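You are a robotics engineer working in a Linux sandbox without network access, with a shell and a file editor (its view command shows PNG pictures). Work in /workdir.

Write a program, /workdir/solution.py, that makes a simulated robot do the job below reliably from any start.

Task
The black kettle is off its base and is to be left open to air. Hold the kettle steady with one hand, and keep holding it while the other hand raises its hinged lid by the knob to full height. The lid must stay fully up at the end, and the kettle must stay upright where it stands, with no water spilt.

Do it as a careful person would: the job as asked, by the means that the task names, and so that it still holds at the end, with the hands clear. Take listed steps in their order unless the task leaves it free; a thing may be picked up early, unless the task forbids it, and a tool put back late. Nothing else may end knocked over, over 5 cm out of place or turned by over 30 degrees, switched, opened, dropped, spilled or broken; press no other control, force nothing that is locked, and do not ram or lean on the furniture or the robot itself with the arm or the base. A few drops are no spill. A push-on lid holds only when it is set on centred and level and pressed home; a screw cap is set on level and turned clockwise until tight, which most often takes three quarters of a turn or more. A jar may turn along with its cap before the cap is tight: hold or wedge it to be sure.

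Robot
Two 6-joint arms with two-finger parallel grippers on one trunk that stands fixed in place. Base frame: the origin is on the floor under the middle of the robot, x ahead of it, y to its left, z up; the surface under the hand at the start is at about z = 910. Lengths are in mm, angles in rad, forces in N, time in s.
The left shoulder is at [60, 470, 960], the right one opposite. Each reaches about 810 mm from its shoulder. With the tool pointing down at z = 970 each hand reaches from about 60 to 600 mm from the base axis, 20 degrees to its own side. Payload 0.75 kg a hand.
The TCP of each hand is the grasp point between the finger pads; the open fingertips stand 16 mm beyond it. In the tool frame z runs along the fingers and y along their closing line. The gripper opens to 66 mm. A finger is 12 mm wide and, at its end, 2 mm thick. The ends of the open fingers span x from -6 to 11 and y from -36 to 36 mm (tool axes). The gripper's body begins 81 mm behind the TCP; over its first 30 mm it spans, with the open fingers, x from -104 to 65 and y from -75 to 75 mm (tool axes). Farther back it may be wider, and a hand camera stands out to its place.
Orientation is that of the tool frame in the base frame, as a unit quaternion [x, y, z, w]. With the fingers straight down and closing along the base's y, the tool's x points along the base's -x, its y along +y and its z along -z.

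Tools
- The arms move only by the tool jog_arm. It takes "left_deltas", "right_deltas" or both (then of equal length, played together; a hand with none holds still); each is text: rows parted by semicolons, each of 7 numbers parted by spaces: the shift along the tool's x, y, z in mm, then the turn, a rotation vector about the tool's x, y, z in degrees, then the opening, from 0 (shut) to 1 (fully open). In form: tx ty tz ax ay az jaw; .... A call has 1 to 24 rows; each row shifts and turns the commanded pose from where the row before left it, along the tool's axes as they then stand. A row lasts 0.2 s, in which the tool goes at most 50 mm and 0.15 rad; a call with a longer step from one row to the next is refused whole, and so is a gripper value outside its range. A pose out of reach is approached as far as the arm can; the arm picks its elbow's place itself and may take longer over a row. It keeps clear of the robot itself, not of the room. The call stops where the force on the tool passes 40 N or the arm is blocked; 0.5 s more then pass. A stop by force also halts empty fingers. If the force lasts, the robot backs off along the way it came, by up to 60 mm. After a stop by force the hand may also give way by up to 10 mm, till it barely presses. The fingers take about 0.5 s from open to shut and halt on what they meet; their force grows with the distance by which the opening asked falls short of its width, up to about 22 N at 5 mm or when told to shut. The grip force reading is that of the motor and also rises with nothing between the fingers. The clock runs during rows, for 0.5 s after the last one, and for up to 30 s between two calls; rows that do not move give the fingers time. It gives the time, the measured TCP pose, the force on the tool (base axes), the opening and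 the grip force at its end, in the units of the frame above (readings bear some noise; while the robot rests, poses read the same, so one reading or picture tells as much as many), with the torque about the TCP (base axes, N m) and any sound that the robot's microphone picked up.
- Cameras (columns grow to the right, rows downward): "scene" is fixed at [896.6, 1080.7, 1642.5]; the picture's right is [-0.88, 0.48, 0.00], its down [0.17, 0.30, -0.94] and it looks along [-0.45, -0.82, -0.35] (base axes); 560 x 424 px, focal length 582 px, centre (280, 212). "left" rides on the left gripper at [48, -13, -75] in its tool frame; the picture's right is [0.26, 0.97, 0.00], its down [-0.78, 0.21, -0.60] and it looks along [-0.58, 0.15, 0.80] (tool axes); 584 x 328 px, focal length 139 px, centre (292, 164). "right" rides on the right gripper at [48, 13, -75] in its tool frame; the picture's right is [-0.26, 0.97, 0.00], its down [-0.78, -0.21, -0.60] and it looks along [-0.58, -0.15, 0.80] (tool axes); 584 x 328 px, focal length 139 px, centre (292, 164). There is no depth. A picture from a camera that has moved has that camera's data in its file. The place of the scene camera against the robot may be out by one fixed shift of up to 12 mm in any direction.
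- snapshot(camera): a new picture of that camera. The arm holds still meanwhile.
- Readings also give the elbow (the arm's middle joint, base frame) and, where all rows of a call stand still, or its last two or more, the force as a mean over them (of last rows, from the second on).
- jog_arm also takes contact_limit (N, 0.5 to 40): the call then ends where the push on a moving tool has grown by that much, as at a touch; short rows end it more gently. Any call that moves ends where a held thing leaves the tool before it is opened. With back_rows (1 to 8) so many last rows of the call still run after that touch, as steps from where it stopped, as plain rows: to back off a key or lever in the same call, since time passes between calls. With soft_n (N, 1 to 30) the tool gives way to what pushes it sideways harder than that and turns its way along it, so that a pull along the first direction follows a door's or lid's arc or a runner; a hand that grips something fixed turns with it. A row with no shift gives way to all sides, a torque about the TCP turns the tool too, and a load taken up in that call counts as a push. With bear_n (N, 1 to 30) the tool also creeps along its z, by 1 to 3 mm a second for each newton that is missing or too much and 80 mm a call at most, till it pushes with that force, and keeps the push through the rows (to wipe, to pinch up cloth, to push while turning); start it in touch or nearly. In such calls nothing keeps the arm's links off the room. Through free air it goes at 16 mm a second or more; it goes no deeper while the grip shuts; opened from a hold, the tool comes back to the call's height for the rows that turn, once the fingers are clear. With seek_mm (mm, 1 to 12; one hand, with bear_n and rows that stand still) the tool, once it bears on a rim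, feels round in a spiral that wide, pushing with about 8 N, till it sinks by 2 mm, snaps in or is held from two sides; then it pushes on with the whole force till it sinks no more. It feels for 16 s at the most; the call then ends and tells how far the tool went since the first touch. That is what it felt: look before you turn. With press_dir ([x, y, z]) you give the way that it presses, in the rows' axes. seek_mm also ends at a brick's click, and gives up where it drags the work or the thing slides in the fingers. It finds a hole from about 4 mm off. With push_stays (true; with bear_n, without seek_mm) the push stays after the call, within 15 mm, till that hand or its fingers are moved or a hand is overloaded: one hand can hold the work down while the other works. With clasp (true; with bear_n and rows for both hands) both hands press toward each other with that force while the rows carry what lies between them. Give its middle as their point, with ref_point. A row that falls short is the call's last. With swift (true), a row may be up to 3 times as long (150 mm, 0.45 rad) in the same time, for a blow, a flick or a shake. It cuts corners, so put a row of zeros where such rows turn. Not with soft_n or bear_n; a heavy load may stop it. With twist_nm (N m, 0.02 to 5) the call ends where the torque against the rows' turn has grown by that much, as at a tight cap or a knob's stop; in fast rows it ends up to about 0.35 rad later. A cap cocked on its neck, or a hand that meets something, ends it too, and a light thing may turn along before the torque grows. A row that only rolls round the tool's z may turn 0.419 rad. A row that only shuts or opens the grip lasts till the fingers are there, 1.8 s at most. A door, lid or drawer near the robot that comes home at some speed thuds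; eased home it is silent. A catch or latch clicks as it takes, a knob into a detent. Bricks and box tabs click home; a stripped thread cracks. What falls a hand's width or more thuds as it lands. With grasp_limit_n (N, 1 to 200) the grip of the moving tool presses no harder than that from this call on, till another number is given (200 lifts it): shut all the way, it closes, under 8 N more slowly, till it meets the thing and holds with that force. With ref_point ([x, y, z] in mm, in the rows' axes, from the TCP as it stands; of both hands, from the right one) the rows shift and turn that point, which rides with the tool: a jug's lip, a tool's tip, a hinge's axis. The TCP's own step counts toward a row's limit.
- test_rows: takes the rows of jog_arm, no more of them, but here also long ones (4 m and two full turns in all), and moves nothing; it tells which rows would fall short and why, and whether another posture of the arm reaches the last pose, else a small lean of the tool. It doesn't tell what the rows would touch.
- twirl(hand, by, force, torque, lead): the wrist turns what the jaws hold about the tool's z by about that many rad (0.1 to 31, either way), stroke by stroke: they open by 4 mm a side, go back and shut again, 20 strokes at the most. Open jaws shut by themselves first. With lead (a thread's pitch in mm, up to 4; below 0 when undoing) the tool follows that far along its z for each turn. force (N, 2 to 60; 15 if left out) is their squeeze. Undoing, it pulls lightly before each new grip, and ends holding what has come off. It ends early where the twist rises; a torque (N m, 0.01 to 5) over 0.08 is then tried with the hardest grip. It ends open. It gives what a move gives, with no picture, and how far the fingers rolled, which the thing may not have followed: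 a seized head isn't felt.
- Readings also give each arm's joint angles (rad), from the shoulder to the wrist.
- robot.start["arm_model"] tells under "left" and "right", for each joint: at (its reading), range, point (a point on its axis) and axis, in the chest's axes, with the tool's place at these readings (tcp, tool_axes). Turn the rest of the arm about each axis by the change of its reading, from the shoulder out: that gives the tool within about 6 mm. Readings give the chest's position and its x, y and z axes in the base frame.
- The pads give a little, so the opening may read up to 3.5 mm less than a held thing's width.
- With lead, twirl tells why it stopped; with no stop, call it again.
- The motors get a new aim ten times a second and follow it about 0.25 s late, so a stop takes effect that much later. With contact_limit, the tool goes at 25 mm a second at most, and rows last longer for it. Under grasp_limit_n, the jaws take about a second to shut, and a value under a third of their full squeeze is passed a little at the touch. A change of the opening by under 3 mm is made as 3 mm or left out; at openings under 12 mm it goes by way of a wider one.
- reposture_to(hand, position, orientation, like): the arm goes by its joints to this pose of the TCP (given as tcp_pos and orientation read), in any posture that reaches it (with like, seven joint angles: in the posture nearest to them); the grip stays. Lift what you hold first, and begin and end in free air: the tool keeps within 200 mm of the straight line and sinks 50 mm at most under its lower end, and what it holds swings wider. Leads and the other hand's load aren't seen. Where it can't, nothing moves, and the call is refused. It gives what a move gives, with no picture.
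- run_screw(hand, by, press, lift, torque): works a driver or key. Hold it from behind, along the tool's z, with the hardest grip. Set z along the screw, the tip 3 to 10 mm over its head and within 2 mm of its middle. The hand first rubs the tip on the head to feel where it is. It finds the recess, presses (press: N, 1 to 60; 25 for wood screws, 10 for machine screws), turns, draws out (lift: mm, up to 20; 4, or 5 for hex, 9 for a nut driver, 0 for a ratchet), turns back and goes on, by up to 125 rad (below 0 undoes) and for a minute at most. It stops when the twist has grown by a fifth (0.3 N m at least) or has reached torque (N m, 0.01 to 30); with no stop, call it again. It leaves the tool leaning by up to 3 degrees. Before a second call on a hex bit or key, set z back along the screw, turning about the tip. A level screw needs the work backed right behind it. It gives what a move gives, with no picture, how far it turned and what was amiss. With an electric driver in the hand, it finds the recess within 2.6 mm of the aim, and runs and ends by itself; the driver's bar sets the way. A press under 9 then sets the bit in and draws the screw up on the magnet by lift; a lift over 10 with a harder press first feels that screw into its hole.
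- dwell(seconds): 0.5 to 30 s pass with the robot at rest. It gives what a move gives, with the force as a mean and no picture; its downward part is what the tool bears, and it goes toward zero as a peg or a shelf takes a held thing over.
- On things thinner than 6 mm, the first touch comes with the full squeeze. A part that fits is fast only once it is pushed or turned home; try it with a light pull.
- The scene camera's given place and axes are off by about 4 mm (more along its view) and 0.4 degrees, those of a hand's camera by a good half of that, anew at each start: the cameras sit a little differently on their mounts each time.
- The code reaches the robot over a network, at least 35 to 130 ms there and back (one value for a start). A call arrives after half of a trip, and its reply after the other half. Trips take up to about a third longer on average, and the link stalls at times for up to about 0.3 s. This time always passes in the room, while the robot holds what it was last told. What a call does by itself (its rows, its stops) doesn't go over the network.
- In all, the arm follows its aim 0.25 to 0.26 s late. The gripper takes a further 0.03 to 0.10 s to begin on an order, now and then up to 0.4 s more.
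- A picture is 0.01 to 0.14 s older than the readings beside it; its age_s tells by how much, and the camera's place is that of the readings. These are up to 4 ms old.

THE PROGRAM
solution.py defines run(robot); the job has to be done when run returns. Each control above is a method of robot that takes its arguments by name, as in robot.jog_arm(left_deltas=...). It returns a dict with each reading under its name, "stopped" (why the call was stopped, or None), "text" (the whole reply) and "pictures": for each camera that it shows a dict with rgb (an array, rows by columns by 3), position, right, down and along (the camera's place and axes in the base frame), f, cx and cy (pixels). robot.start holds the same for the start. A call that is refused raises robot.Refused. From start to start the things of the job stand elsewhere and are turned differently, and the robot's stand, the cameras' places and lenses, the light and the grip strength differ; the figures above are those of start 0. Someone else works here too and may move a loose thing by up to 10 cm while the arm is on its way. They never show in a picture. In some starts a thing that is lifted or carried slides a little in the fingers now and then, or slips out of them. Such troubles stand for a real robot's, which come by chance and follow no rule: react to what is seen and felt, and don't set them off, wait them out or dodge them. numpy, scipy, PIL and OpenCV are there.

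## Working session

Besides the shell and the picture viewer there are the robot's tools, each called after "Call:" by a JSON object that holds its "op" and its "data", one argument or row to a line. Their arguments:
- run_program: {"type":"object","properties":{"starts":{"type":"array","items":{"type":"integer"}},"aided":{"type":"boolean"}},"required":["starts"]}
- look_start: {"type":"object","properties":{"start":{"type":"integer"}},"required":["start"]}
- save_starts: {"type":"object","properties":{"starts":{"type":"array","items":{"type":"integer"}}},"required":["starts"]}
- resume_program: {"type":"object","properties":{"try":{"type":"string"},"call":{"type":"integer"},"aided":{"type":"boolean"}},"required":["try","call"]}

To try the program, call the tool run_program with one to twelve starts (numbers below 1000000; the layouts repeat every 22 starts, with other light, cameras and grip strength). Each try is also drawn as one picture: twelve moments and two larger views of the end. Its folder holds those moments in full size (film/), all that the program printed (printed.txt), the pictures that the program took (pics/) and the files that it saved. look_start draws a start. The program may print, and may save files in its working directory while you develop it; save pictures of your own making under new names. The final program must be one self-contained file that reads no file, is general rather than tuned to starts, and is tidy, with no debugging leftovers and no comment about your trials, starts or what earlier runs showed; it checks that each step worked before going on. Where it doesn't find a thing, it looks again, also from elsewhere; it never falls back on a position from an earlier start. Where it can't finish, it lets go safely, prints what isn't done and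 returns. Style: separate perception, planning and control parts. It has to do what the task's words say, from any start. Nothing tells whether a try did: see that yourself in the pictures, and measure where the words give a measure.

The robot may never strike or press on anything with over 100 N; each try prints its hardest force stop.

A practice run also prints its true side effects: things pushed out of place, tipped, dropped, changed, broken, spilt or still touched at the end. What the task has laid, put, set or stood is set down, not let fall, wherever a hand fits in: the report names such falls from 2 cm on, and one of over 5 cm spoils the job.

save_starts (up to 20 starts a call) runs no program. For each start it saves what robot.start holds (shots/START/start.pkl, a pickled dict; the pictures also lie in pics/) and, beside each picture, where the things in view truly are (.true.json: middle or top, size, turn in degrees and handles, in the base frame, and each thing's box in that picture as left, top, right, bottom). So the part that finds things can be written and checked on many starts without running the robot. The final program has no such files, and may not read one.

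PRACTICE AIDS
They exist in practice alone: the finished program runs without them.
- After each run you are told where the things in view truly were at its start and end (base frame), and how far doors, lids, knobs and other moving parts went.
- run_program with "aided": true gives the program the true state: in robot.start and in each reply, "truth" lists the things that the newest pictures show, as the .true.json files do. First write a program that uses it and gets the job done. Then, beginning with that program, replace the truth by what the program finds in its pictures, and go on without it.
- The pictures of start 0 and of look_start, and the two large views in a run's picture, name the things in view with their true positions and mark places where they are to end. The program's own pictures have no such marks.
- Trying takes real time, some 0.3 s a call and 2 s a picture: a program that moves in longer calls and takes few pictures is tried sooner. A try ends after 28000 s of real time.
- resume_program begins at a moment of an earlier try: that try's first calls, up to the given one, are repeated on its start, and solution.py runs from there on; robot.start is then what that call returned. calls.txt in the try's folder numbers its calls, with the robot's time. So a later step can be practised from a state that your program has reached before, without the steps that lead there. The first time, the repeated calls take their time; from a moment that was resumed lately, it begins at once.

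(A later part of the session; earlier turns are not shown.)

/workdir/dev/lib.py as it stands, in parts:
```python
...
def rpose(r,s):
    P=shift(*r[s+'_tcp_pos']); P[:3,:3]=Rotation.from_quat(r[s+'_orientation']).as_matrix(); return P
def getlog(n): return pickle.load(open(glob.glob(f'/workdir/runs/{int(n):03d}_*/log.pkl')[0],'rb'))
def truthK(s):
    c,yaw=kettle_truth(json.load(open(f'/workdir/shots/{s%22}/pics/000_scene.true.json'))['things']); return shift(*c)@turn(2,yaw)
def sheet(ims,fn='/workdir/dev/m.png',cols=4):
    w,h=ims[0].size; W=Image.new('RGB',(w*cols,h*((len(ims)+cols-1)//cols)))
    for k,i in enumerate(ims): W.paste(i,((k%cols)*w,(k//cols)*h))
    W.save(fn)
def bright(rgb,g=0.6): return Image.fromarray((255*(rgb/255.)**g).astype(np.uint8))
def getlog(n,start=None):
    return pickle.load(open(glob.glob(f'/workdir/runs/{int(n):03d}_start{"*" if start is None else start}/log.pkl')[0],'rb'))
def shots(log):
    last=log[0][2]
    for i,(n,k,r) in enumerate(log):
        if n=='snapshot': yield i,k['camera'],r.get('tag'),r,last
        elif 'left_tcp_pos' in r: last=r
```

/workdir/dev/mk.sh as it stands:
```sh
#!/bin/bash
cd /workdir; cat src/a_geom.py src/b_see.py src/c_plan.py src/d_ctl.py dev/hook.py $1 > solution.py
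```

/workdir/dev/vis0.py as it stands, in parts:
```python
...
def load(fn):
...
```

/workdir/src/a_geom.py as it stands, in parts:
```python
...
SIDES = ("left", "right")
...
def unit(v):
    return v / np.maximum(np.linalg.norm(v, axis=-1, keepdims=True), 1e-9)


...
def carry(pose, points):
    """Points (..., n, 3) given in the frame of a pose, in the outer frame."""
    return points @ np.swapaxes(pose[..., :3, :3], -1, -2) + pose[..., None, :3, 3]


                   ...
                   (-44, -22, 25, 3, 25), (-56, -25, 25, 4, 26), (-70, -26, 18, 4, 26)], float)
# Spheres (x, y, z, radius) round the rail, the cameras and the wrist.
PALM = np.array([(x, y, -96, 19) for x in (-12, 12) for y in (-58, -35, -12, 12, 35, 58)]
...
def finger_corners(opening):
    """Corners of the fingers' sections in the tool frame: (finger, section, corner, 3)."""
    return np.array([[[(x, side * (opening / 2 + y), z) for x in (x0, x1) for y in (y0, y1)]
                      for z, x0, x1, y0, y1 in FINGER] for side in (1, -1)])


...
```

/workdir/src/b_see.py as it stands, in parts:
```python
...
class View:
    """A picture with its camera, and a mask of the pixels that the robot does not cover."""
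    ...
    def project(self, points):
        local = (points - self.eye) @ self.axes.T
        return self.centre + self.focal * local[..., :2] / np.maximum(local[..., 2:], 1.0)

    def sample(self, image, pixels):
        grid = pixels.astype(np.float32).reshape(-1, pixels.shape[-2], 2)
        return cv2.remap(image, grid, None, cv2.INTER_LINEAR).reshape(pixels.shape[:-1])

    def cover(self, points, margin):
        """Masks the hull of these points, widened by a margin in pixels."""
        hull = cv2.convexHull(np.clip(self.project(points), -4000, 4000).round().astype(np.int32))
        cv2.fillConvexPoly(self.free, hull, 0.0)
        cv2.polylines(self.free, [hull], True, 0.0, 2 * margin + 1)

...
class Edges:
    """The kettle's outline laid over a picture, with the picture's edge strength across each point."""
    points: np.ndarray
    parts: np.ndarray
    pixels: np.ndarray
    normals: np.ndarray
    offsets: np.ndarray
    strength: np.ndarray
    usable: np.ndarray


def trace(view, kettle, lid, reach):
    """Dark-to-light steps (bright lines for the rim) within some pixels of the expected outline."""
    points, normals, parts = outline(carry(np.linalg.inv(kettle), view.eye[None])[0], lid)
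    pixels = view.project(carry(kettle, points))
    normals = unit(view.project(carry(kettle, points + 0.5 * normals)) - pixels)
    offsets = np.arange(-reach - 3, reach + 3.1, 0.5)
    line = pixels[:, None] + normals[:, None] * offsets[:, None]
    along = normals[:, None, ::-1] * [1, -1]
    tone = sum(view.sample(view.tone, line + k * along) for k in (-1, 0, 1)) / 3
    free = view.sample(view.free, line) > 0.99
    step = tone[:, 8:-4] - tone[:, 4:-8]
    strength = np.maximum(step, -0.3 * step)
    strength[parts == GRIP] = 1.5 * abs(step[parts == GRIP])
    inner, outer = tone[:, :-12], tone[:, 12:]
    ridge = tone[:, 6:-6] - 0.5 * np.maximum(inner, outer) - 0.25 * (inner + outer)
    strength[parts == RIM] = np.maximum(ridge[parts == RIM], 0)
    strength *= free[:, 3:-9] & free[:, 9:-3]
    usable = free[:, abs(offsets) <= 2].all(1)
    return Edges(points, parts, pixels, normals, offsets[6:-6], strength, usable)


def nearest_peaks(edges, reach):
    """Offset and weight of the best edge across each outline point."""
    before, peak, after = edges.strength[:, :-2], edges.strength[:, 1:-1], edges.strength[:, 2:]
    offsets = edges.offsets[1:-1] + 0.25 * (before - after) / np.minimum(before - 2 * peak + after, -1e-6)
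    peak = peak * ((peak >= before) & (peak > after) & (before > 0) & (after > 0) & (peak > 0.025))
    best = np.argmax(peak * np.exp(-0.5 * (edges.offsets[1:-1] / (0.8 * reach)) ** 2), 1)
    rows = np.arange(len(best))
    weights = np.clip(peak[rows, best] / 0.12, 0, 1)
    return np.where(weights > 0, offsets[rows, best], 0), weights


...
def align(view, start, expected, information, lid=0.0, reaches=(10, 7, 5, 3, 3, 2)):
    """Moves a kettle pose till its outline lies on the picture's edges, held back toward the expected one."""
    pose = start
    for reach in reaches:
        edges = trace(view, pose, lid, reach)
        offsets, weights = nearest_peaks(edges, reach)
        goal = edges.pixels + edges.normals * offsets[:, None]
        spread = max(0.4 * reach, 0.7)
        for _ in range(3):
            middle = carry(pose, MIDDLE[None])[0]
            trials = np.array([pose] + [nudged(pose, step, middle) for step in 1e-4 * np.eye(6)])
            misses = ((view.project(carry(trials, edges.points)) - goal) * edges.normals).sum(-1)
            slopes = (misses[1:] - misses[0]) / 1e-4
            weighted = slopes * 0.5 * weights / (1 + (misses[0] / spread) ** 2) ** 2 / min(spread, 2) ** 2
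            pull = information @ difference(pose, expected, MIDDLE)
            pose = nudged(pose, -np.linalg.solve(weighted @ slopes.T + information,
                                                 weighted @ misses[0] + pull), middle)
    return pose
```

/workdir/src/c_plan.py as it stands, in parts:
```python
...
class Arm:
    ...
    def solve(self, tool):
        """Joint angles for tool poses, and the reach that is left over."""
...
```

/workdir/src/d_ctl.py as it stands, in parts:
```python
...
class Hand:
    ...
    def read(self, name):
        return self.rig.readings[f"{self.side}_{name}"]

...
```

View /workdir/dev/m.png

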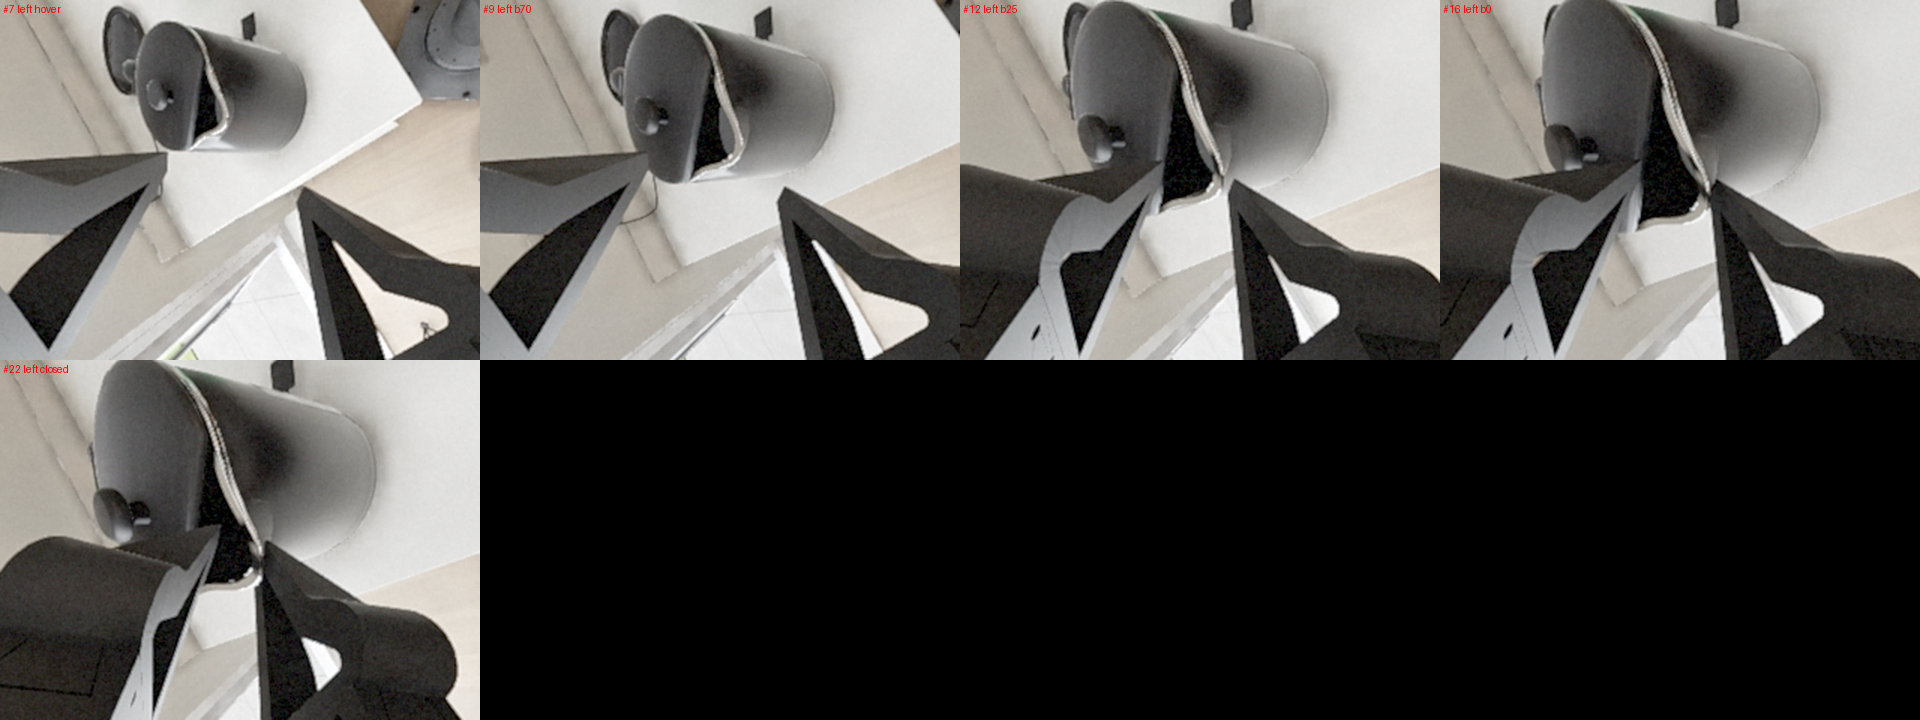

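```bash
cd /workdir && cat dev/trj.py; python dev/trj.py 14:22 left 4 20 2>&1 | cut -c1-200
```

```text
exec(open('/workdir/dev/lib.py').read())
np.set_printoptions(precision=0,suppress=True,linewidth=220,formatter={'float':lambda x:f'{x:5.0f}'})
log=getlog(*sys.argv[1].split(":")); side=sys.argv[2]; a,b=int(sys.argv[3]),int(sys.argv[4])
cmd=rpose(log[0][2],side); arm=Arm(log[0][2],side); prev=cmd
for i,(n,k,r) in enumerate(log):
    if n=='jog_arm' and side+'_deltas' in k:
        c0=cmd
        for row in k[side+'_deltas'].split(';'):
            v=np.array(row.split(),float); D=shift(*v[:3]); D[:3,:3]=Rotation.from_rotvec(np.radians(v[3:6])).as_matrix(); cmd=cmd@D
        P=rpose(r,side); Q=lambda p:1000*arm.solve(p)[0]
        if a<=i<=b: print(f"{i:3d} {len(k[side+'_deltas'].split(';')):2d}",'dc',Q(cmd)-Q(c0),'dm',Q(P)-Q(prev),'lag',Q(cmd)-Q(P),'F',np.array(r[side+'_wrist_force']))
        prev=P
        if r['stopped']: cmd=P
  6 16 dc [  214     7   129  -247  -616 -1238] dm [  213    -3   136  -238  -621 -1221] lag [    7     2     1   -17    -7    -4] F [    2    -4     8]
  8 19 dc [  -58   119    56    10  -251    21] dm [  -50   119    50    -2  -251    16] lag [   -1     3     6    -4    -7     1] F [    2     0     7]
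 10  1 dc [    0     0     0     0     0     0] dm [   -5     1     5    13    -7    -4] lag [    4     2     2   -17    -1     6] F [   -2     2     5]
 11  6 dc [  -37    92   -24    38   -72     3] dm [  -34    89    -9    31   -67    -1] lag [    1     6   -13    -9    -5    10] F [  -10    12    -7]
 13  4 dc [   -6    61   -24   -20   -28    23] dm [   -4    54   -36   -11   -18    20] lag [   -1    13    -1   -19   -15    13] F [  -13    15    -2]
 14  1 dc [   -2     7    28    -4    -9     2] dm [    0     1    11    -6   -23     5] lag [   -4    19    16   -17    -2    10] F [    5     0    19]
 15  1 dc [   -2     6     1     5    19    -9] dm [   -0    -1     0     1     5    -6] lag [   -6    26    16   -14    12     6] F [   -6    10     5]
 17  1 dc [   -3     4     2    -4    -6    -2] dm [   -1     0    -1     3     0    -7] lag [   -8    29    19   -21     5    11] F [    2     3    17]
 18  1 dc [   -2     0     3    -5    -5    11] dm [    1    -1     3    -4    -6     3] lag [  -10    30    19   -22     6    20] F [    4     1    19]
 19  1 dc [    0     0     0     0     0     0] dm [   -0     7     2   -12     5    12] lag [  -10    23    17   -10     1     8] F [    3     4    15]
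 20  2 dc [    0     0     0     0     0     0] dm [   -1    -2     4     2    -5    -3] lag [   -9    25    13   -12     7    11] F [    2     4    15]
```

```bash
cd /workdir && for f in runs/014_start7 runs/014_start24 runs/012_start19 runs/012_start7; do echo == $f; head -8 $f/printed.txt; done; python dev/trj.py 14:23 right 6 22 | cut -c1-200; echo; python dev/trj.py 14:24 left 6 22 | cut -c1-200;  echo; python dev/trj.py 14:7 right 6 22 | cut -c1-200
```

```text
== runs/014_start7
right spout b=-180 p=48 cam=dn c=2.2 | left knob b=75 p=9 cam=up c=4.3
hover update [ 0.7 -2.2  0.8] [1.3 3.  8.3]
right spout b=-180 p=48 cam=dn c=2.2
70.0 left 1.6 update [-0.4  0.3  0.3] [-3.2  0.3 -0.9] sag [-10.   -3.7  -5.8  13.7  -5.2 -10.6] [-0.4, 1.5, 8.3]
25 left 2.5 update [-0.9 -0.1  0.7] [-1.3  0.1  0.1] sag [ -5.3 -10.2  -0.5  11.6  -4.7  -9.6] [0.3, 3.0, 8.2]
0 left 1.6 update [ 0.5 -0.2  0.3] [-0.5 -0.4 -1.1] sag [ -4.6  -9.   -3.8  17.   -5.5 -15.1] [0.3, -0.9, 5.6]
err [-1.1  0.  -0.2]
closed 16.9 24.2 [-0.8  0.4  1.1] (-0.0, ([483.0, -140.0, 1008.0], 33.0, 0))
== runs/014_start24
left spout b=-167 p=39 cam=dn c=2.9 | right knob b=-85 p=14 cam=up c=0.2
hover update [ 3.6 -0.7  0.3] [  1.4   6.1 -14. ]
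left spout b=-167 p=39 cam=dn c=2.8
70.0 left 2.4 update [-0.5 -0.1 -0.5] [-1.8 -3.3  4. ] sag [  0.6 -16.4  -2.8  -7.4  -0.6   1. ] [-16.0, 12.1, -9.2]
25 left 1.9 update [-0.6 -0.2 -0.9] [-0.5 -0.4  0.7] sag [  3.6 -21.1   2.3 -14.6  -2.7   8.8] [-18.5, 15.6, -8.4]
0 left 0.3 update [-0.4  0.5 -0.3] [0.5 0.3 0.2] sag [  3.7 -25.1  11.3 -17.2 -10.9  14.3] [-19.6, 14.8, -6.9]
err [ 0.5 -0.3  0.3]
closed 14.3 33.5 [-0.4 -5.8 -1.8] (-0.0, ([504.0, -75.0, 1008.0], -88.0, 0))
== runs/012_start19
right spout b=-180 p=48 cam=dn c=1.0 | left knob b=60 p=20 cam=up c=0.1
hover update [-0.8  2.4 -5.8] [  2.9 -11.   -9.4]
right spout b=-180 p=48 cam=dn c=1.0
70.0 left 1.0 update [ 0.4 -0.   0.4] [0.4 1.2 2.9] sag [-10.  -14.   -0.1  13.6  -7.6  -8.1] [0.1, 1.8, 6.4]
25 left 2.7 update [ 0.5 -0.2  0.3] [-0.1  0.4  1.7] sag [-10.  -18.3   2.   11.  -12.3 -12.2] [-1.0, 1.4, 7.0]
0 left 1.0 update [ 0.2  0.2 -0.5] [-0.2  0.5  0.7] sag [-10.  -18.8   1.2  12.8 -16.2 -12.9] [-1.8, -0.5, 4.3]
err [-0.9 -1.3  0.8]
closed 17.7 21.8 [-0.5  3.6  0.6] (-0.0, ([458.0, -13.0, 1008.0], 30.0, 0))
== runs/012_start7
right spout b=-180 p=48 cam=dn c=1.0 | left knob b=75 p=9 cam=up c=4.9
hover update [ 0.6 -2.2  0.6] [0.8 2.9 8.5]
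right spout b=-180 p=48 cam=dn c=1.0
70.0 left 2.2 update [-0.2  0.2  0.4] [-3.   0.6 -1.2] sag [-10.   -3.5  -5.6  17.9  -8.2 -17.8] [-0.4, 1.5, 8.3]
25 left 1.8 update [-0.4  0.1  0.3] [-1.5 -0.6  0.3] sag [ -6.5  -8.3  -3.2  12.4  -5.1 -10.7] [0.4, 2.1, 8.2]
0 left 1.7 update [-0.2 -0.1  0.8] [-0.5 -0.3 -0.5] sag [ -3.2  -6.1  -6.3  14.4  -1.8 -12. ] [-2.5, -0.3, 10.5]
err [-1.7  0.7 -0.1]
closed 17.1 23.9 [-0.5  0.7  0.8] (-0.0, ([483.0, -140.0, 1008.0], 33.0, 0))
  6 24 dc [ -397   428  -544   462    26 -1688] dm [ -387   435  -559   456    34 -1689] lag [   -9     2    -4    17    -8    -5] F [  -17    -9   -18]
  7 12 dc [ -206   146   -59   240  -133  -882] dm [ -207   150   -66   247  -132  -873] lag [   -8    -2     3    10    -9   -13] F [  -22    -5   -17]
  9 19 dc [  109   -30   223   -48  -170  -145] dm [  103     4   214   -44  -172  -155] lag [   -1   -36    12     7    -8    -4] F [   24     9    12]
 10  1 dc [    3    -1   -23     7     4    16] dm [    4    -2    -7    -0    -3    10] lag [   -2   -34    -5    14    -1     2] F [   -2    -2   -10]
 12  1 dc [    0     0     0     0     0     0] dm [   -0    -3    -1     3    -0     1] lag [   -2   -32    -4    11    -1     1] F [   12     3     2]
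 13  6 dc [   59    51   105   -12  -128   -17] dm [   59    20    85   -12  -116   -10] lag [   -1    -0    17    12   -14    -6] F [    4     1     8]
 15  4 dc [   35    14    48    -5   -88   -11] dm [   31    16    53    -5   -88   -10] lag [    3    -2    12    11   -13    -7] F [    7     2     7]
 16  1 dc [    4   -21   -21    -0     0    -1] dm [   -0     1    -0     3    -9   -12] lag [    7   -24    -9     7    -4     4] F [  -10    -5   -10]
 17  1 dc [    4   -20    -5    -4    15    17] dm [    2     0   -18    -6    19    19] lag [    9   -43     5     9    -8     2] F [    2    -2    -6]
 19  1 dc [    7    -3    22   -11   -18    -6] dm [    6    -6     6   -17   -10    -3] lag [   10   -40    21    15   -16    -2] F [   23     7    10]
 20  1 dc [    1    36     1    12    -2     0] dm [    3    -5    17     6   -16    -0] lag [    8     1     5    22    -3    -1] F [   -2    -7     4]
 21  1 dc [    0     0     0     0     0     0] dm [    0     1    -1     8    -7    12] lag [    8     1     6    13     4   -13] F [   16     4    16]
 22  2 dc [    0     0     0     0     0     0] dm [   -0    -0     0     0     0    -0] lag [    8     1     6    13     4   -13] F [   14     3    16]

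  6 16 dc [  427   368  -197  -658  -587  -587] dm [  427   380  -214  -654  -578  -575] lag [    4    -5     6   -13   -14    -0] F [   -8     4    -3]
  8 19 dc [ -118   126   -14   106  -140   -42] dm [ -113   119     3    98  -151   -40] lag [   -1     3   -11    -4    -4    -2] F [  -16    12    -9]
 10  1 dc [    0     0     0     0     0     0] dm [   -2     8   -13     7     1    -7] lag [    0    -5     2   -11    -4     5] F [  -18    12   -10]
 11  6 dc [  -47   107   -82     8   -45   -15] dm [  -49   103   -75     8   -43   -17] lag [    2    -1    -6   -12    -6     6] F [  -18    16    -8]
 13  3 dc [  -15    56   -35   -28   -30    29] dm [  -15    60   -44   -19   -21    18] lag [    2    -4     3   -20   -14    17] F [  -20    15    -7]
 15  1 dc [    0     0     0     0     0     0] dm [    1    -1    -5   -21    -9     4] lag [    1    -4     9     0    -5    13] F [   -9     7     1]
 16  2 dc [    0     0     0     0     0     0] dm [    0    -0     0    -0    -0     0] lag [    1    -3     8     1    -5    13] F [   -9     6     0]

  6 21 dc [  -83  -204   281  -130  -602  1773] dm [  -74  -178   258  -131  -596  1765] lag [  -16   -19     8    12   -10    -2] F [    7     8    13]
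  8 19 dc [  -34   126   122     7  -268   -18] dm [  -37    98   128     2  -270    -7] lag [  -13     9     2    17    -8   -14] F [   -0     2     8]
 10  1 dc [    0     0     0     0     0     0] dm [   -2     3     1     2    -3     0] lag [  -11     6     1    14    -5   -14] F [   -1     0     4]
 11  6 dc [  -12    94    19    -0  -106    -9] dm [  -16    96    12     1  -103   -10] lag [   -7     4     8    13    -8   -13] F [    0     3     8]
 13  3 dc [   -0    51     6    -9   -50   -13] dm [   -1    49     9   -10   -49    -8] lag [   -7     6     4    14    -9   -18] F [    0    -1     6]
 15  1 dc [    0     0     0     0     0     0] dm [   -3     2     1     1    -6    -5] lag [   -4     4     3    13    -3   -13] F [   -1     2     9]
 16  2 dc [    0     0     0     0     0     0] dm [    0     0     0    -0    -0     0] lag [   -4     4     3    13    -2   -13] F [   -2    -0     7]
```

```bash
cd /workdir && wc -l dev/calib.py && head -60 dev/calib.py; python - <<'EOF'
exec(open('/workdir/dev/lib.py').read())
np.set_printoptions(precision=2)
for s in range(0,12):
    st=pickle.load(open(f'/workdir/shots/{s}/start.pkl','rb'))
    for side in SIDES:
        p=st['pictures'][side]; T=np.linalg.inv(rpose(st,side))
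        print(s,side,carry(T,np.array([p['position']]))[0],T[:3,:3]@p['along'],T[:3,:3]@p['right'],p['f'],p['cx'],p['cy'],p['rgb'].shape)
EOF
```

```text
40 dev/calib.py
import sys; sys.path.insert(0,'/workdir/dev')
from vis0 import *
import pickle,json
np.set_printoptions(precision=1,suppress=True,linewidth=200)
def truthK(s):
    c,yaw=kettle_truth(json.load(open(f'shots/{s%22}/pics/000_scene.true.json'))['things']); return (rz(yaw),c)
D=[]
for s in range(40):
    V=View(pickle.load(open(f'shots/{s}/start.pkl','rb'))['pictures']['scene']); K0=truthK(s)
    D.append([V,K0,prior(K0,V.p,0.4,8,0,0),K0,f'scene{s}'])
for fn,s in (('runs/004_start10/log.pkl',10),('runs/006_start9/log.pkl',9)):
    for V in load(fn)[:(None if s==10 else 1)]:
        if V.cam!='scene': K0=truthK(s); D.append([V,K0,prior(K0,V.tcp,3,4,0,0),K0,V.cam])
S={'hs':0.,'hv':1.,**pickle.load(open('dev/shape.pkl','rb'))}
keys=[k for k in S if k not in('cut','sr','kz','ku')]
for rnd in range(7):
    H=np.eye(len(keys))*np.array([20. if k in('spw','spp','hv') else 0.1 for k in keys]); g=np.zeros(len(keys)); tot=[]
    for d in D:
        V,K0,info,K,name=d
        K,m=refine(V,K0,S,info,rngs=((20,20,16,12,9,7,5,3,3) if 'scene' not in name else (12,12,9,7,5,3,3)) if rnd in(0,2) else (4,3),K=K); d[3]=K
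        m=measure(V,K,S,3 if rnd<4 else 2); tgt=m['uv']+m['n']*m['off'][:,None]
        def f(x,S2):
            K2=moved(K,x); P=features(m['eye'],S2,keep=m['idx'])[0]
            return ((V.proj(P@K2[0].T+K2[1])-tgt)*m['n']).sum(1)
        r=f(np.zeros(6),S); Jp=np.stack([(f(np.eye(6)[i]*1e-4,S)-r)/1e-4 for i in range(6)],1)
        Js=np.stack([(f(np.zeros(6),{**S,k:S[k]+1e-3})-r)/1e-3 for k in keys],1)
        w=m['w']/(1+(r/1.)**2)**2
        x0=np.r_[Rot.from_matrix(K[0]@K0[0].T).as_rotvec(),K[0]@[0,0,150.]+K[1]-K0[0]@[0,0,150.]-K0[1]]
        A=Jp.T@(Jp*w[:,None])+info; B=Jp.T@(Js*w[:,None]); Ai=np.linalg.inv(A)
        H+=Js.T@(Js*w[:,None])-B.T@Ai@B; g+=Js.T@(w*r)-B.T@Ai@(Jp.T@(w*r)+info@x0)
        tot.append(((m['w']>0)&(abs(m['off'])<0.7)).sum()/m['ok'].sum())
    dx=-np.linalg.solve(H,g)
    for k,x in zip(keys,dx): S[k]+=x*1.2
    print(np.mean(tot[:40]).round(3),np.mean(tot[40:]).round(3),{k:round(float(v),2) for k,v in S.items()})
pickle.dump(S,open('dev/shape.pkl','wb'))
ims=[draw(d[0],measure(d[0],d[3],S,2),size=620,sc=6) for d in [D[i] for i in(40,41,42,46,9,21)]]
sheet(ims,'dev/m.png',3)
for V,K0,info,K,name in D[40:]:
        Dm=K0[0]@K[0].T; e=Dm@(V.tcp-K[1])+K0[1]-V.tcp; rv=np.degrees(Rot.from_matrix(Dm).as_rotvec())
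        print(V.cam,'rot base',rv,'tool',V.Rt.T@rv,'tcp err',e,'tool',V.Rt.T@e)
0 left [ 48.17 -11.84 -74.19] [-0.58  0.15  0.8 ] [ 0.26  0.97 -0.  ] 138.8 292.0 164.0 (328, 584, 3)
0 right [ 48.91  11.75 -75.18] [-0.58 -0.16  0.8 ] [-0.26  0.97  0.  ] 138.8 292.0 164.0 (328, 584, 3)
1 left [ 47.22 -13.41 -74.32] [-0.58  0.15  0.8 ] [ 0.26  0.97 -0.  ] 138.8 292.0 164.0 (328, 584, 3)
1 right [ 47.27  14.14 -75.1 ] [-0.58 -0.15  0.8 ] [-0.26  0.97 -0.  ] 138.8 292.0 164.0 (328, 584, 3)
2 left [ 46.88 -11.79 -74.73] [-0.58  0.15  0.8 ] [0.26 0.97 0.  ] 138.8 292.0 164.0 (328, 584, 3)
2 right [ 48.97  13.3  -74.71] [-0.58 -0.15  0.8 ] [-0.26  0.97  0.  ] 138.8 292.0 164.0 (328, 584, 3)
3 left [ 48.3  -11.9  -74.52] [-0.58  0.15  0.8 ] [0.26 0.97 0.  ] 138.8 292.0 164.0 (328, 584, 3)
3 right [ 48.55  12.05 -75.29] [-0.58 -0.15  0.8 ] [-0.26  0.97  0.  ] 138.8 292.0 164.0 (328, 584, 3)
4 left [ 48.2  -11.7  -74.52] [-0.58  0.15  0.8 ] [ 0.25  0.97 -0.  ] 138.8 292.0 164.0 (328, 584, 3)
4 right [ 48.63  11.45 -75.19] [-0.58 -0.15  0.8 ] [-0.26  0.97 -0.  ] 138.8 292.0 164.0 (328, 584, 3)
5 left [ 48.48 -13.75 -74.44] [-0.58  0.15  0.8 ] [ 0.26  0.97 -0.  ] 138.8 292.0 164.0 (328, 584, 3)
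5 right [ 46.38  12.44 -75.29] [-0.58 -0.15  0.8 ] [-0.26  0.97 -0.  ] 138.8 292.0 164.0 (328, 584, 3)
6 left [ 46.92 -12.56 -74.75] [-0.58  0.15  0.8 ] [0.26 0.97 0.  ] 138.8 292.0 164.0 (328, 584, 3)
6 right [ 48.4   13.64 -75.14] [-0.58 -0.15  0.8 ] [-0.26  0.97 -0.  ] 138.8 292.0 164.0 (328, 584, 3)
7 left [ 48.35 -12.9  -74.61] [-0.58  0.15  0.8 ] [0.25 0.97 0.  ] 138.8 292.0 164.0 (328, 584, 3)
7 right [ 46.88  11.74 -75.15] [-0.58 -0.15  0.8 ] [-0.26  0.97 -0.  ] 138.8 292.0 164.0 (328, 584, 3)
8 left [ 48.5  -13.4  -74.31] [-0.58  0.15  0.8 ] [ 0.26  0.97 -0.  ] 138.8 292.0 164.0 (328, 584, 3)
8 right [ 46.6   12.15 -75.35] [-0.58 -0.15  0.8 ] [-0.26  0.97 -0.  ] 138.8 292.0 164.0 (328, 584, 3)
9 left [ 47.17 -12.46 -74.84] [-0.57  0.15  0.8 ] [0.26 0.97 0.  ] 138.8 292.0 164.0 (328, 584, 3)
9 right [ 48.23  13.25 -75.14] [-0.58 -0.15  0.8 ] [-0.26  0.97  0.  ] 138.8 292.0 164.0 (328, 584, 3)
10 left [ 46.82 -12.64 -74.5 ] [-0.58  0.15  0.8 ] [0.26 0.97 0.  ] 138.8 292.0 164.0 (328, 584, 3)
10 right [ 48.19  13.66 -75.35] [-0.58 -0.15  0.8 ] [-0.25  0.97  0.  ] 138.8 292.0 164.0 (328, 584, 3)
11 left [ 48.52 -11.85 -74.54] [-0.58  0.15  0.8 ] [0.26 0.97 0.  ] 138.8 292.0 164.0 (328, 584, 3)
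11 right [ 48.15  11.7  -75.37] [-0.58 -0.15  0.8 ] [-0.26  0.97  0.  ] 138.8 292.0 164.0 (328, 584, 3)
```

```bash
cd /workdir && python - <<'EOF'
exec(open('/workdir/dev/lib.py').read())
ims=[]
for s in range(0,8):
    st=pickle.load(open(f'/workdir/shots/{s}/start.pkl','rb'))
    for side in ['left']:
        p=st['pictures'][side]; V=View(p); T=rpose(st,side)
        im=bright(p['rgb'],0.6).crop((172,100,412,260)).resize((960,640),Image.BICUBIC); d=ImageDraw.Draw(im)
        for f in finger_corners(st[side+'_gripper_width']):
            for u in V.project(carry(T,f.reshape(-1,3))):
                x,y=(u+0.5-[172,100])*4; d.ellipse((x-2,y-2,x+2,y+2),fill=(255,0,0))
        ims.append(im.resize((640,427),Image.LANCZOS))
sheet(ims[:6],cols=3)
EOF
```

```text
(no output)
```

View /workdir/dev/m.png

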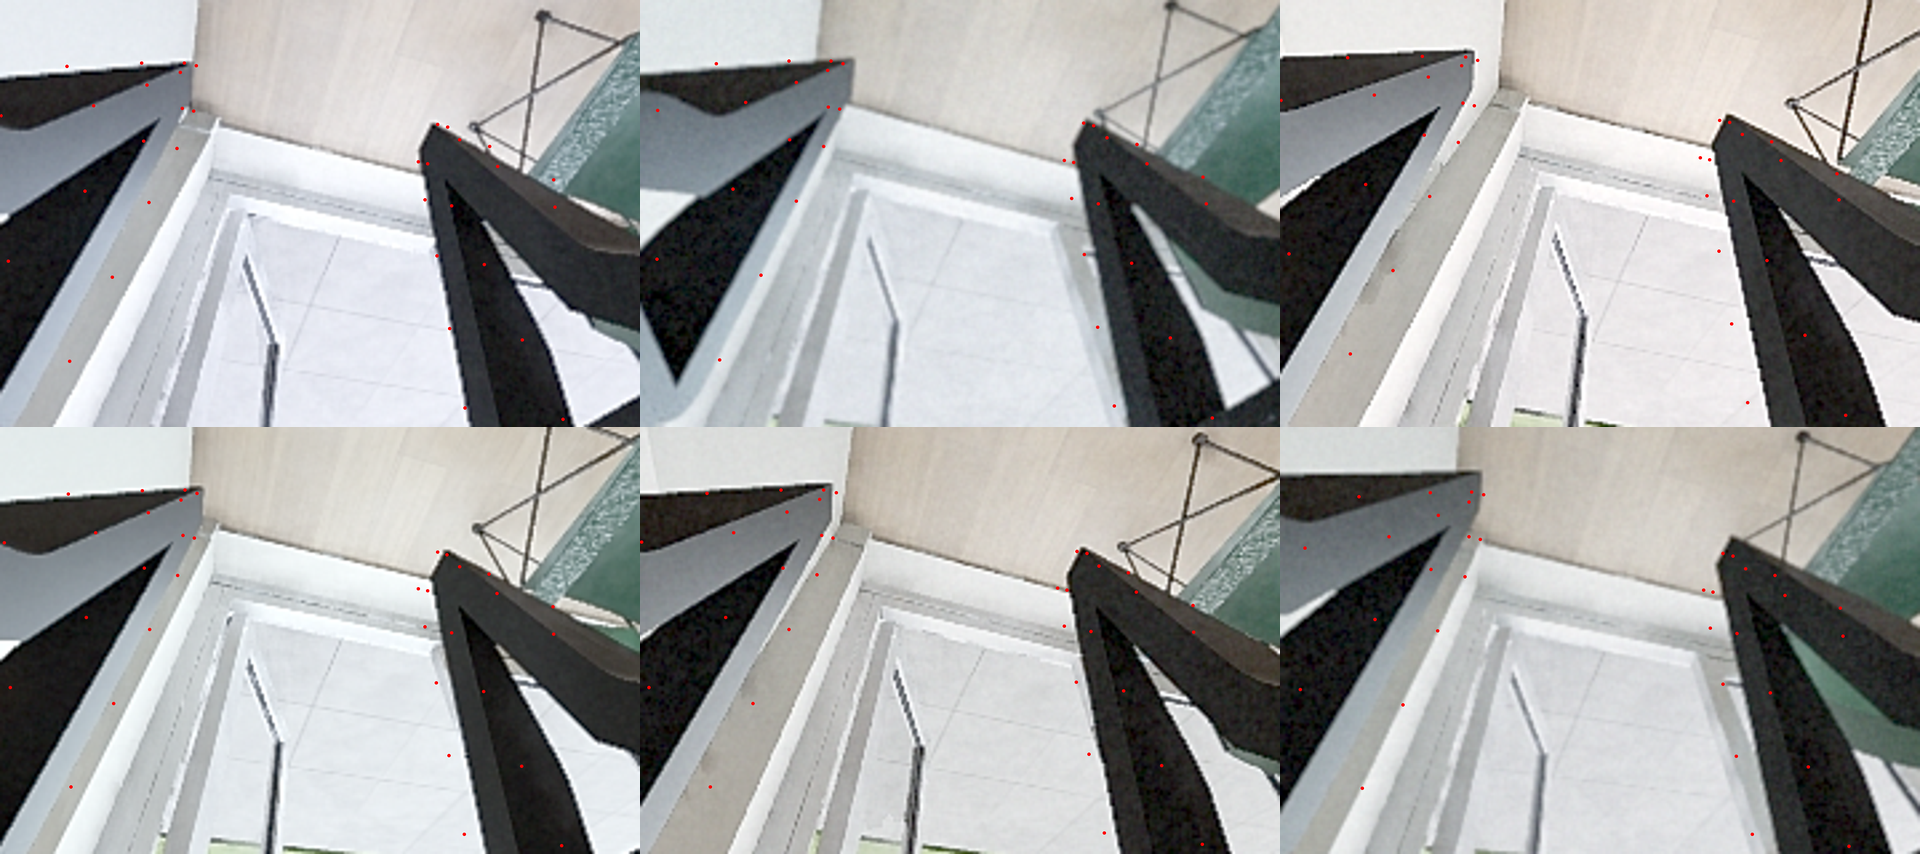

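```bash
cd /workdir && cat > dev/mount.py <<'EOF'
exec(open('/workdir/dev/lib.py').read())
np.set_printoptions(precision=2)
S=[pickle.load(open(f'/workdir/shots/{s}/start.pkl','rb')) for s in range(40)]
st=S[0]; V=View(st['pictures']['left']); T=rpose(st,'left')
def back(u,z):
    px=np.array(u)/2.667+[172,100]-0.5
    d=np.r_[(px-V.centre)/V.focal,1]@V.axes; Ti=np.linalg.inv(T); e=carry(Ti,V.eye[None])[0]; d=Ti[:3,:3]@d
    return e+d*(z-e[2])/d[2]
# dark side on the left of the direction of travel is resolved below
L=np.array([[back((20,77),-18),back((180,62),13)],[back((191,68),15),back((190,100),15)],[back((180,122),10),back((30,365),-40)],
   [back((470,415),-42),back((423,165),11)],[back((421,147),15),back((431,130),15)],[back((446,129),13),back((620,226),-25)]])
print(L)
N=[10,3,10,10,2,10]
def pts(L):
    return np.vstack([a+(b-a)*np.linspace(0,1,n)[:,None] for (a,b),n in zip(L,N)]),np.vstack([np.tile(unit(b-a),(n,1)) for (a,b),n in zip(L,N)])
def fit(V,T,side,L,w):
    P,D=pts(L); P=P.copy(); P[:,1]+=np.sign(P[:,1])*(w-66)/2
    m=np.array([1,1 if side=='left' else -1,1]); P=P*m; D=D*m
    off=np.zeros(3)
    for reach in (8,6,3,2,2):
        px=V.project(carry(T,P-off)); t=unit(V.project(carry(T,P+D-off))-px); n=t[:,::-1]*[1,-1]*m[1]
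        o=np.arange(-reach-1,reach+1.1,0.5)
        tone=sum(V.sample(V.tone,px[:,None]+n[:,None]*o[:,None]+k*t[:,None]) for k in(-1,0,1))/3
        e=Edges(P,None,px,n,o[2:-2],np.maximum(tone[:,4:]-tone[:,:-4],1e-6),None)
        d,wt=nearest_peaks(e,reach)
        J=np.stack([((V.project(carry(T,P-off-0.01*a))-px)*n).sum(1)/0.01 for a in np.eye(3)],1)
        x=np.zeros(3)
        for _ in range(4):
            r=d-J@x; W=wt/(1+(r/max(0.4*reach,0.7))**2)**2
            x=np.linalg.solve(J.T@(J*W[:,None])+np.eye(3)/9,J.T@(W*d)-off/9)
        off=off+x
    return off,d-J@x,wt,n,px
for it in range(4):
    R=[];O=[];Ws=[]
    for st in S:
        for side in SIDES:
            V=View(st['pictures'][side]); T=rpose(st,side)
            off,r,wt,n,px=fit(V,T,side,L,st[side+'_gripper_width'])
            O.append(off*[1,1 if side=='left' else -1,1]); R.append(r); Ws.append(wt*(abs(r)<1))
    O,R,Ws=map(np.array,(O,R,Ws))
    print('mean',O[0::2].mean(0),O[1::2].mean(0),'sd',O.std(0),'support',np.sort((Ws>0.5).mean(1))[[0,1,2,10,40]],'rms',np.sqrt((Ws*R*R).sum()/Ws.sum()))
    med=np.median(R,0); 
    if it==3: print(np.median(R[0::2],0)); print(np.median(R[1::2],0)); break
    V=View(S[0]['pictures']['left']); T=rpose(S[0],'left'); k=0
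    for i,n in enumerate(N):
        c=np.polyfit(np.linspace(0,1,n),med[k:k+n],1); k+=n
        px=V.project(carry(T,L[i])); t=unit(px[1]-px[0]); nn=t[::-1]*[1,-1]
        for j in(0,1):
            z=L[i,j,2]; L[i,j]=back((px[j]+nn*np.polyval(c,j)+0.5-[172,100])*2.667,z)
    L-=O.mean(0)
print(repr(L.round(1)))
pickle.dump(L,open('/workdir/dev/finger_lines.pkl','wb'))
print(O[44:50])
EOF
python dev/mount.py
```

```text
[[[ 13.44 -52.06 -18.  ]
  [  8.3  -36.17  13.  ]]

 [[  6.52 -34.02  15.  ]
  [ -2.42 -33.8   15.  ]]

 [[ -6.58 -34.74  10.  ]
  [-34.83 -46.6  -40.  ]]

 [[-29.71  41.93 -42.  ]
  [ -3.78  32.17  11.  ]]

 [[ -0.48  31.03  15.  ]
  [  5.43  31.39  15.  ]]

 [[  7.72  34.21  13.  ]
  [ 14.62  54.95 -25.  ]]]
mean [-1.47 -0.71  0.48] [-0.86 -0.72  1.15] sd [2.02 1.69 1.96] support [0.36 0.38 0.64 0.73 0.82] rms 0.3123301359575171
mean [-0.38  0.09 -0.15] [ 0.3  -0.01  0.3 ] sd [2.05 1.69 1.98] support [0.31 0.6  0.71 0.73 0.84] rms 0.28585604302188866
mean [-0.37  0.09 -0.08] [ 0.32 -0.03  0.28] sd [2.05 1.67 2.01] support [0.31 0.49 0.69 0.76 0.84] rms 0.2855932232804277
mean [-0.39  0.1  -0.05] [ 0.35 -0.06  0.19] sd [2.04 1.67 2.03] support [0.33 0.49 0.53 0.76 0.84] rms 0.2836561090958299
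[-0.02 -0.12 -0.1  -0.11 -0.26 -0.06 -0.14 -0.19  0.01  0.13 -0.28  0.03 -0.15 -0.54 -0.18  0.13  0.01 -0.   -0.   -0.01 -0.01 -0.01 -0.   -0.1  -0.1  -0.07 -0.04 -0.03  0.07  0.1   0.16  0.11  0.07  0.09  0.06 -0.16
 -0.05  0.1   0.14  0.22  0.32  0.26  0.33  0.28  0.18]
[ 0.12  0.09  0.05  0.06  0.06  0.05  0.02  0.02  0.01  0.07 -0.    0.22 -0.06 -0.43 -0.04  0.42  0.88  0.01  0.    0.    0.    0.    0.    0.14  0.21  0.04 -0.01 -0.02 -0.04 -0.06 -0.06 -0.06 -0.1  -0.12 -0.2   0.
 -0.   -0.01 -0.07 -0.06 -0.09 -0.1  -0.12 -0.15 -0.13]
array([[[ 14.8, -51.4, -19. ],
        [  9.4, -35.5,  12. ]],

       [[  7.8, -33.2,  14. ],
        [ -1.2, -33.3,  14. ]],

       [[ -5.2, -34.3,   9. ],
        [-33.7, -45.8, -41. ]],

       [[-28.5,  42.5, -43. ],
        [ -2.5,  32.9,  10. ]],

       [[  0.6,  32.1,  14. ],
        [  6.7,  32. ,  14. ]],

       [[  9. ,  34.9,  12. ],
        [ 15.8,  55.6, -26. ]]])
[[-0.03  2.42 -0.82]
 [ 1.83 -3.69 -1.35]
 [ 1.31  2.33 -1.95]
 [ 3.48 -0.28 -1.26]
 [ 1.82 -0.29  2.79]
 [-3.35 -0.68 -0.11]]
```

```bash
cd /workdir && python - <<'EOF'
import re
s=open('dev/mount.py').read()
s=s.replace("[back((180,122),10),back((30,365),-40)]","[back((178,118),10),back((140,180),-2)]").replace("N=[10,3,10,10,2,10]","N=[10,3,4,10,2,10]")
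open('dev/mount.py','w').write(s)
EOF
python dev/mount.py | tail -36
```

```text
 [[ -0.48  31.03  15.  ]
  [  5.43  31.39  15.  ]]

 [[  7.72  34.21  13.  ]
  [ 14.62  54.95 -25.  ]]]
mean [-1.32 -0.88  0.02] [-0.71 -0.89  0.73] sd [2.05 1.71 2.04] support [0.36 0.41 0.77 0.87 0.92] rms 0.3080215452095115
mean [-0.36  0.05 -0.33] [ 0.29 -0.    0.32] sd [2.09 1.73 2.18] support [0.38 0.85 0.85 0.87 0.95] rms 0.27149280951300864
mean [-0.28 -0.02 -0.37] [ 0.32 -0.02  0.35] sd [2.1  1.77 2.25] support [0.44 0.85 0.85 0.87 1.  ] rms 0.25443065964613293
mean [-0.3  -0.   -0.34] [0.29 0.01 0.4 ] sd [2.1  1.77 2.26] support [0.44 0.82 0.85 0.87 1.  ] rms 0.24878123282928477
[-0.02 -0.07 -0.08 -0.14 -0.16 -0.08 -0.19 -0.12  0.04  0.23 -0.21  0.11 -0.06 -0.01 -0.01  0.01 -0.   -0.11 -0.08 -0.09 -0.07  0.01  0.08  0.12  0.15  0.1   0.08  0.08  0.08 -0.14 -0.06  0.1   0.14  0.27  0.23  0.26
  0.17  0.28  0.11]
[ 0.15  0.11  0.07  0.07  0.08  0.06 -0.03  0.   -0.02  0.05 -0.02  0.2  -0.11  0.01  0.04  0.03  0.13  0.14  0.2   0.02 -0.03 -0.02 -0.05 -0.05 -0.06 -0.06 -0.11 -0.11 -0.16  0.05  0.03  0.01 -0.03 -0.04 -0.08 -0.09
 -0.13 -0.17 -0.18]
array([[[ 14.6, -51.1, -18.4],
        [  9.2, -35.3,  12.6]],

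       [[  7.6, -33.1,  14.6],
        [ -1.5, -33.3,  14.6]],

       [[ -4.5, -34.3,   9.6],
        [-17.5, -38.7,  -2.4]],

       [[-28.7,  42.7, -42.4],
        [ -2.7,  33.1,  10.6]],

       [[  0.4,  32.4,  14.6],
        [  6.5,  32.3,  14.6]],

       [[  8.7,  35.1,  12.6],
        [ 15.6,  55.8, -25.4]]])
[[-0.08  2.5  -0.6 ]
 [ 1.91 -3.8  -1.56]
 [ 1.24  2.43 -1.65]
 [ 3.46 -0.21 -1.08]
 [ 1.74 -0.18  3.09]
 [-3.46 -0.57  0.2 ]]
```

```bash
cd /workdir && python - <<'EOF'
s=open('src/b_see.py').read()
s=s.replace('''    def cover(self, points, margin):''','''    def across(self, pixels, normals, offsets):
        """Brightness along the normals through some pixels, and where it is not covered."""
        line = pixels[:, None] + normals[:, None] * offsets[:, None]
        along = normals[:, None, ::-1] * [1, -1]
        tone = sum(self.sample(self.tone, line + k * along) for k in (-1, 0, 1)) / 3
        return tone, self.sample(self.free, line) > 0.99

    def cover(self, points, margin):''')
s=s.replace('''    line = pixels[:, None] + normals[:, None] * offsets[:, None]
    along = normals[:, None, ::-1] * [1, -1]
    tone = sum(view.sample(view.tone, line + k * along) for k in (-1, 0, 1)) / 3
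    free = view.sample(view.free, line) > 0.99
    step =''','''    tone, free = view.across(pixels, normals, offsets)
    step =''')
s=s.replace('''def nearest_peaks(edges, reach):
    """Offset and weight of the best edge across each outline point."""
    before, peak, after = edges.strength[:, :-2], edges.strength[:, 1:-1], edges.strength[:, 2:]
    offsets = edges.offsets[1:-1] + 0.25 * (before - after) / np.minimum(before - 2 * peak + after, -1e-6)
    peak = peak * ((peak >= before) & (peak > after) & (before > 0) & (after > 0) & (peak > 0.025))
    best = np.argmax(peak * np.exp(-0.5 * (edges.offsets[1:-1] / (0.8 * reach)) ** 2), 1)
    rows = np.arange(len(best))
    weights = np.clip(peak[rows, best] / 0.12, 0, 1)
    return np.where(weights > 0, offsets[rows, best], 0), weights
''','''def nearest_peaks(strength):
    """Offset and weight of the best edge in each row of strengths, which are half a pixel apart."""
    before, peak, after = strength[:, :-2], strength[:, 1:-1], strength[:, 2:]
    reach = (strength.shape[1] - 1) / 4
    grid = np.linspace(-reach, reach, strength.shape[1])[1:-1]
    offsets = grid + 0.25 * (before - after) / np.minimum(before - 2 * peak + after, -1e-6)
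    peak = peak * ((peak >= before) & (peak > after) & (before > 0) & (after > 0) & (peak > 0.025))
    best = np.argmax(peak * np.exp(-0.5 * (grid / (0.8 * reach)) ** 2), 1)
    rows = np.arange(len(best))
    weights = np.clip(peak[rows, best] / 0.12, 0, 1)
    return np.where(weights > 0, offsets[rows, best], 0), weights


def mount_offset(view, tool, side):
    """How far a hand's camera sits from its given place (tool axes), told by the open fingers; None if unclear."""
    mirror = np.array([1, 1 if side == "left" else -1, 1])
    first, last = np.moveaxis(FINGER_EDGES * mirror, 1, 0)
    points = np.linspace(first, last, 6).reshape(-1, 3)
    ahead = points + np.tile(unit(last - first), (6, 1))
    offset = np.zeros(3)
    for reach in (8, 6, 4, 3, 2, 2):
        pixels = view.project(carry(tool, points - offset))
        normals = unit(view.project(carry(tool, ahead - offset)) - pixels)[:, ::-1] * [1, -1] * mirror[1]
        tone, _ = view.across(pixels, normals, np.arange(-reach - 1, reach + 1.1, 0.5))
        misses, weights = nearest_peaks(np.maximum(tone[:, 4:] - tone[:, :-4], 1e-6))
        slopes = ((view.project(carry(tool, points - offset - np.eye(3)[:, None])) - pixels) * normals).sum(-1)
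        weighted = slopes * weights / (1 + (misses / reach) ** 2) ** 2
        offset += np.linalg.solve(weighted @ slopes.T + np.eye(3) / 9, weighted @ misses - offset / 9)
    return offset if np.mean(weights * (abs(misses) < 1)) > 0.7 else None
''')
s=s.replace('''        offsets, weights = nearest_peaks(edges, reach)''','''        offsets, weights = nearest_peaks(edges.strength)''')
s=s.replace('''    offsets: np.ndarray
''','').replace("Edges(points, parts, pixels, normals, offsets[6:-6], strength, usable)","Edges(points, parts, pixels, normals, strength, usable)")
open('src/b_see.py','w').write(s)
s=open('src/a_geom.py').read()
s=s.replace('''# Spheres (x, y''','''# Straight edges of the fully open fingers as the left camera sees them, clockwise; the right one's are mirrored.
FINGER_EDGES = np.array([[(14.6, -51.1, -18.4), (9.2, -35.3, 12.6)], [(7.6, -33.1, 14.6), (-1.5, -33.3, 14.6)],
                         [(-28.7, 42.7, -42.4), (-2.7, 33.1, 10.6)], [(0.4, 32.4, 14.6), (6.5, 32.3, 14.6)],
                         [(8.7, 35.1, 12.6), (15.6, 55.8, -25.4)]])
# Spheres (x, y''')
open('src/a_geom.py','w').write(s)
EOF
cat > dev/t9.py <<'EOF'
exec(open('/workdir/dev/lib.py').read())
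O=[]
for s in range(40):
    st=pickle.load(open(f'/workdir/shots/{s}/start.pkl','rb'))
    for side in SIDES:
        o=mount_offset(View(st['pictures'][side]),rpose(st,side),side)
        if o is None: print('none',s,side)
        else: O.append(o*[1,1 if side=='left' else -1,1])
print(np.mean(O,0),np.std(O,0))
for s in (7,22,23,24,25,26,27,28):
    log=getlog(14,s); st=log[0][2]; K=truthK(s)
    for side in SIDES:
        os_=[mount_offset(View(st['pictures'][side]),rpose(st,side),side)]
        for i,cam,tag,r,last in shots(log):
            if cam==side and last[side+'_gripper_width']>65: os_.append(mount_offset(View(r['pictures'][side]),rpose(last,side),side))
        print(s,side,*os_)
EOF
python dev/t9.py
```

```text
[-0.1  0.  -0.1] [2.2 1.7 2.3]
7 left [-5.4  1.9  3.7] None None None [-3.   1.5  2.5] None None
7 right [-0.2  0.6  0.6] [-0.8 -0.1  0. ] [ 0.2 -0.5 -0.3] None None [-0.7  0.9 -0.4]
22 left [-0.1  2.5 -0.7] [ 0.4  2.2 -1.2] [-0.1  1.8 -1.3] [-0.7  1.7 -1. ] None [ 0.3  2.7 -1. ]
22 right [ 2.   3.9 -2.1] [ 2.   4.1 -2. ] None None None [ 1.5  4.7 -2. ] [ 1.6  4.6 -2. ]
23 left [ 1.1  2.2 -1.3] [-0.   2.5 -1.2] None None [ 0.1  3.6 -0.7] [ 0.   2.  -1.1] [-0.   2.2 -1.1]
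23 right [ 3.4  0.2 -1.1] [ 4.3 -1.3 -1.1] [ 5.3 -0.  -1.6] None [ 5.4  0.3 -1.3] [ 3.6 -0.7 -1. ]
24 left [ 1.7 -0.2  2.9] [ 1.4 -0.2  2.8] [2.  0.7 2.4] [1.1 0.  2.3] [ 1.2 -0.3  2.4] [ 1.  -0.6  2.6]
24 right [-3.5  0.5  0.2] [-2.4 -0.   0.2] None None None [-2.6  0.7 -0.1] [-3.1  0.5 -0.2]
25 left [0.8 0.  1. ] [-0.6  0.4  1.9] None None None None None
25 right [ 2.  -1.4 -0.6] None None [ 3.  -1.9 -0.3] [ 2.7 -1.9  0.4] [ 1.4 -2.1  0.2]
26 left [-1.2  0.9  3. ] [-1.5 -0.3  2.7] [-1.7 -1.2  1.1] [-2.5 -0.3  2.6] [-2.5 -0.4  2.8] [-1.4  0.3  2.7]
26 right [-0.8 -0.4  1.4] [ 0.5 -0.6  0.8] None None None [-0.   0.1  0.7] [0.4 0.2 0.8]
27 left [ 0.3  0.6 -3.5] [-0.1 -0.2 -3.5] None None None [-0.7  0.5 -3. ] [-0.1  0.  -3.2]
27 right [-3.1 -3.1  6.1] [-1.  -3.3  5.2] None [-2.9 -1.2  4.4] None [-2.8 -1.7  5.9]
28 left [ 1.1 -2.4 -5. ] [ 1.6 -2.3 -4.8] None None None [ 1.8 -2.4 -4.8] [ 2.  -2.4 -4.9]
28 right [ 2.8  2.3 -0.1] [ 3.   2.6 -0.4] [ 2.1  2.6 -1.4] [ 1.8  3.  -2.3] [ 1.9  2.7 -1.8] [ 2.4  3.2 -0.4]
```

```bash
cd /workdir && cat > dev/t10.py <<'EOF'
exec(open('/workdir/dev/lib.py').read())
ims=[]
for s,side,tags in ((7,'left',('start','survey','hover')),(25,'left',('start','survey','hover')),(27,'right',('start','survey','hover'))):
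    log=getlog(14,s); st=log[0][2]
    o=mount_offset(View(st['pictures'][side]),rpose(st,side),side)
    for i,cam,tag,r,last in [(0,side,'start',st,st)]+list(shots(log)):
        if cam==side and tag in tags:
            p=r['pictures'][side]; V=View(p); T=rpose(last,side)
            im=bright(p['rgb'],0.6).crop((152,100,432,260)).resize((840,480),Image.BICUBIC); d=ImageDraw.Draw(im)
            m=np.array([1,1 if side=='left' else -1,1])
            for u in V.project(carry(T,np.linspace(*np.moveaxis(FINGER_EDGES*m,1,0),6).reshape(-1,3)-o)):
                x,y=(u+0.5-[152,100])*3; d.ellipse((x-2,y-2,x+2,y+2),fill=(255,0,0))
            ims.append(im.resize((630,360),Image.LANCZOS))
sheet(ims,cols=3)
EOF
python dev/t10.py
```

```text
(no output)
```

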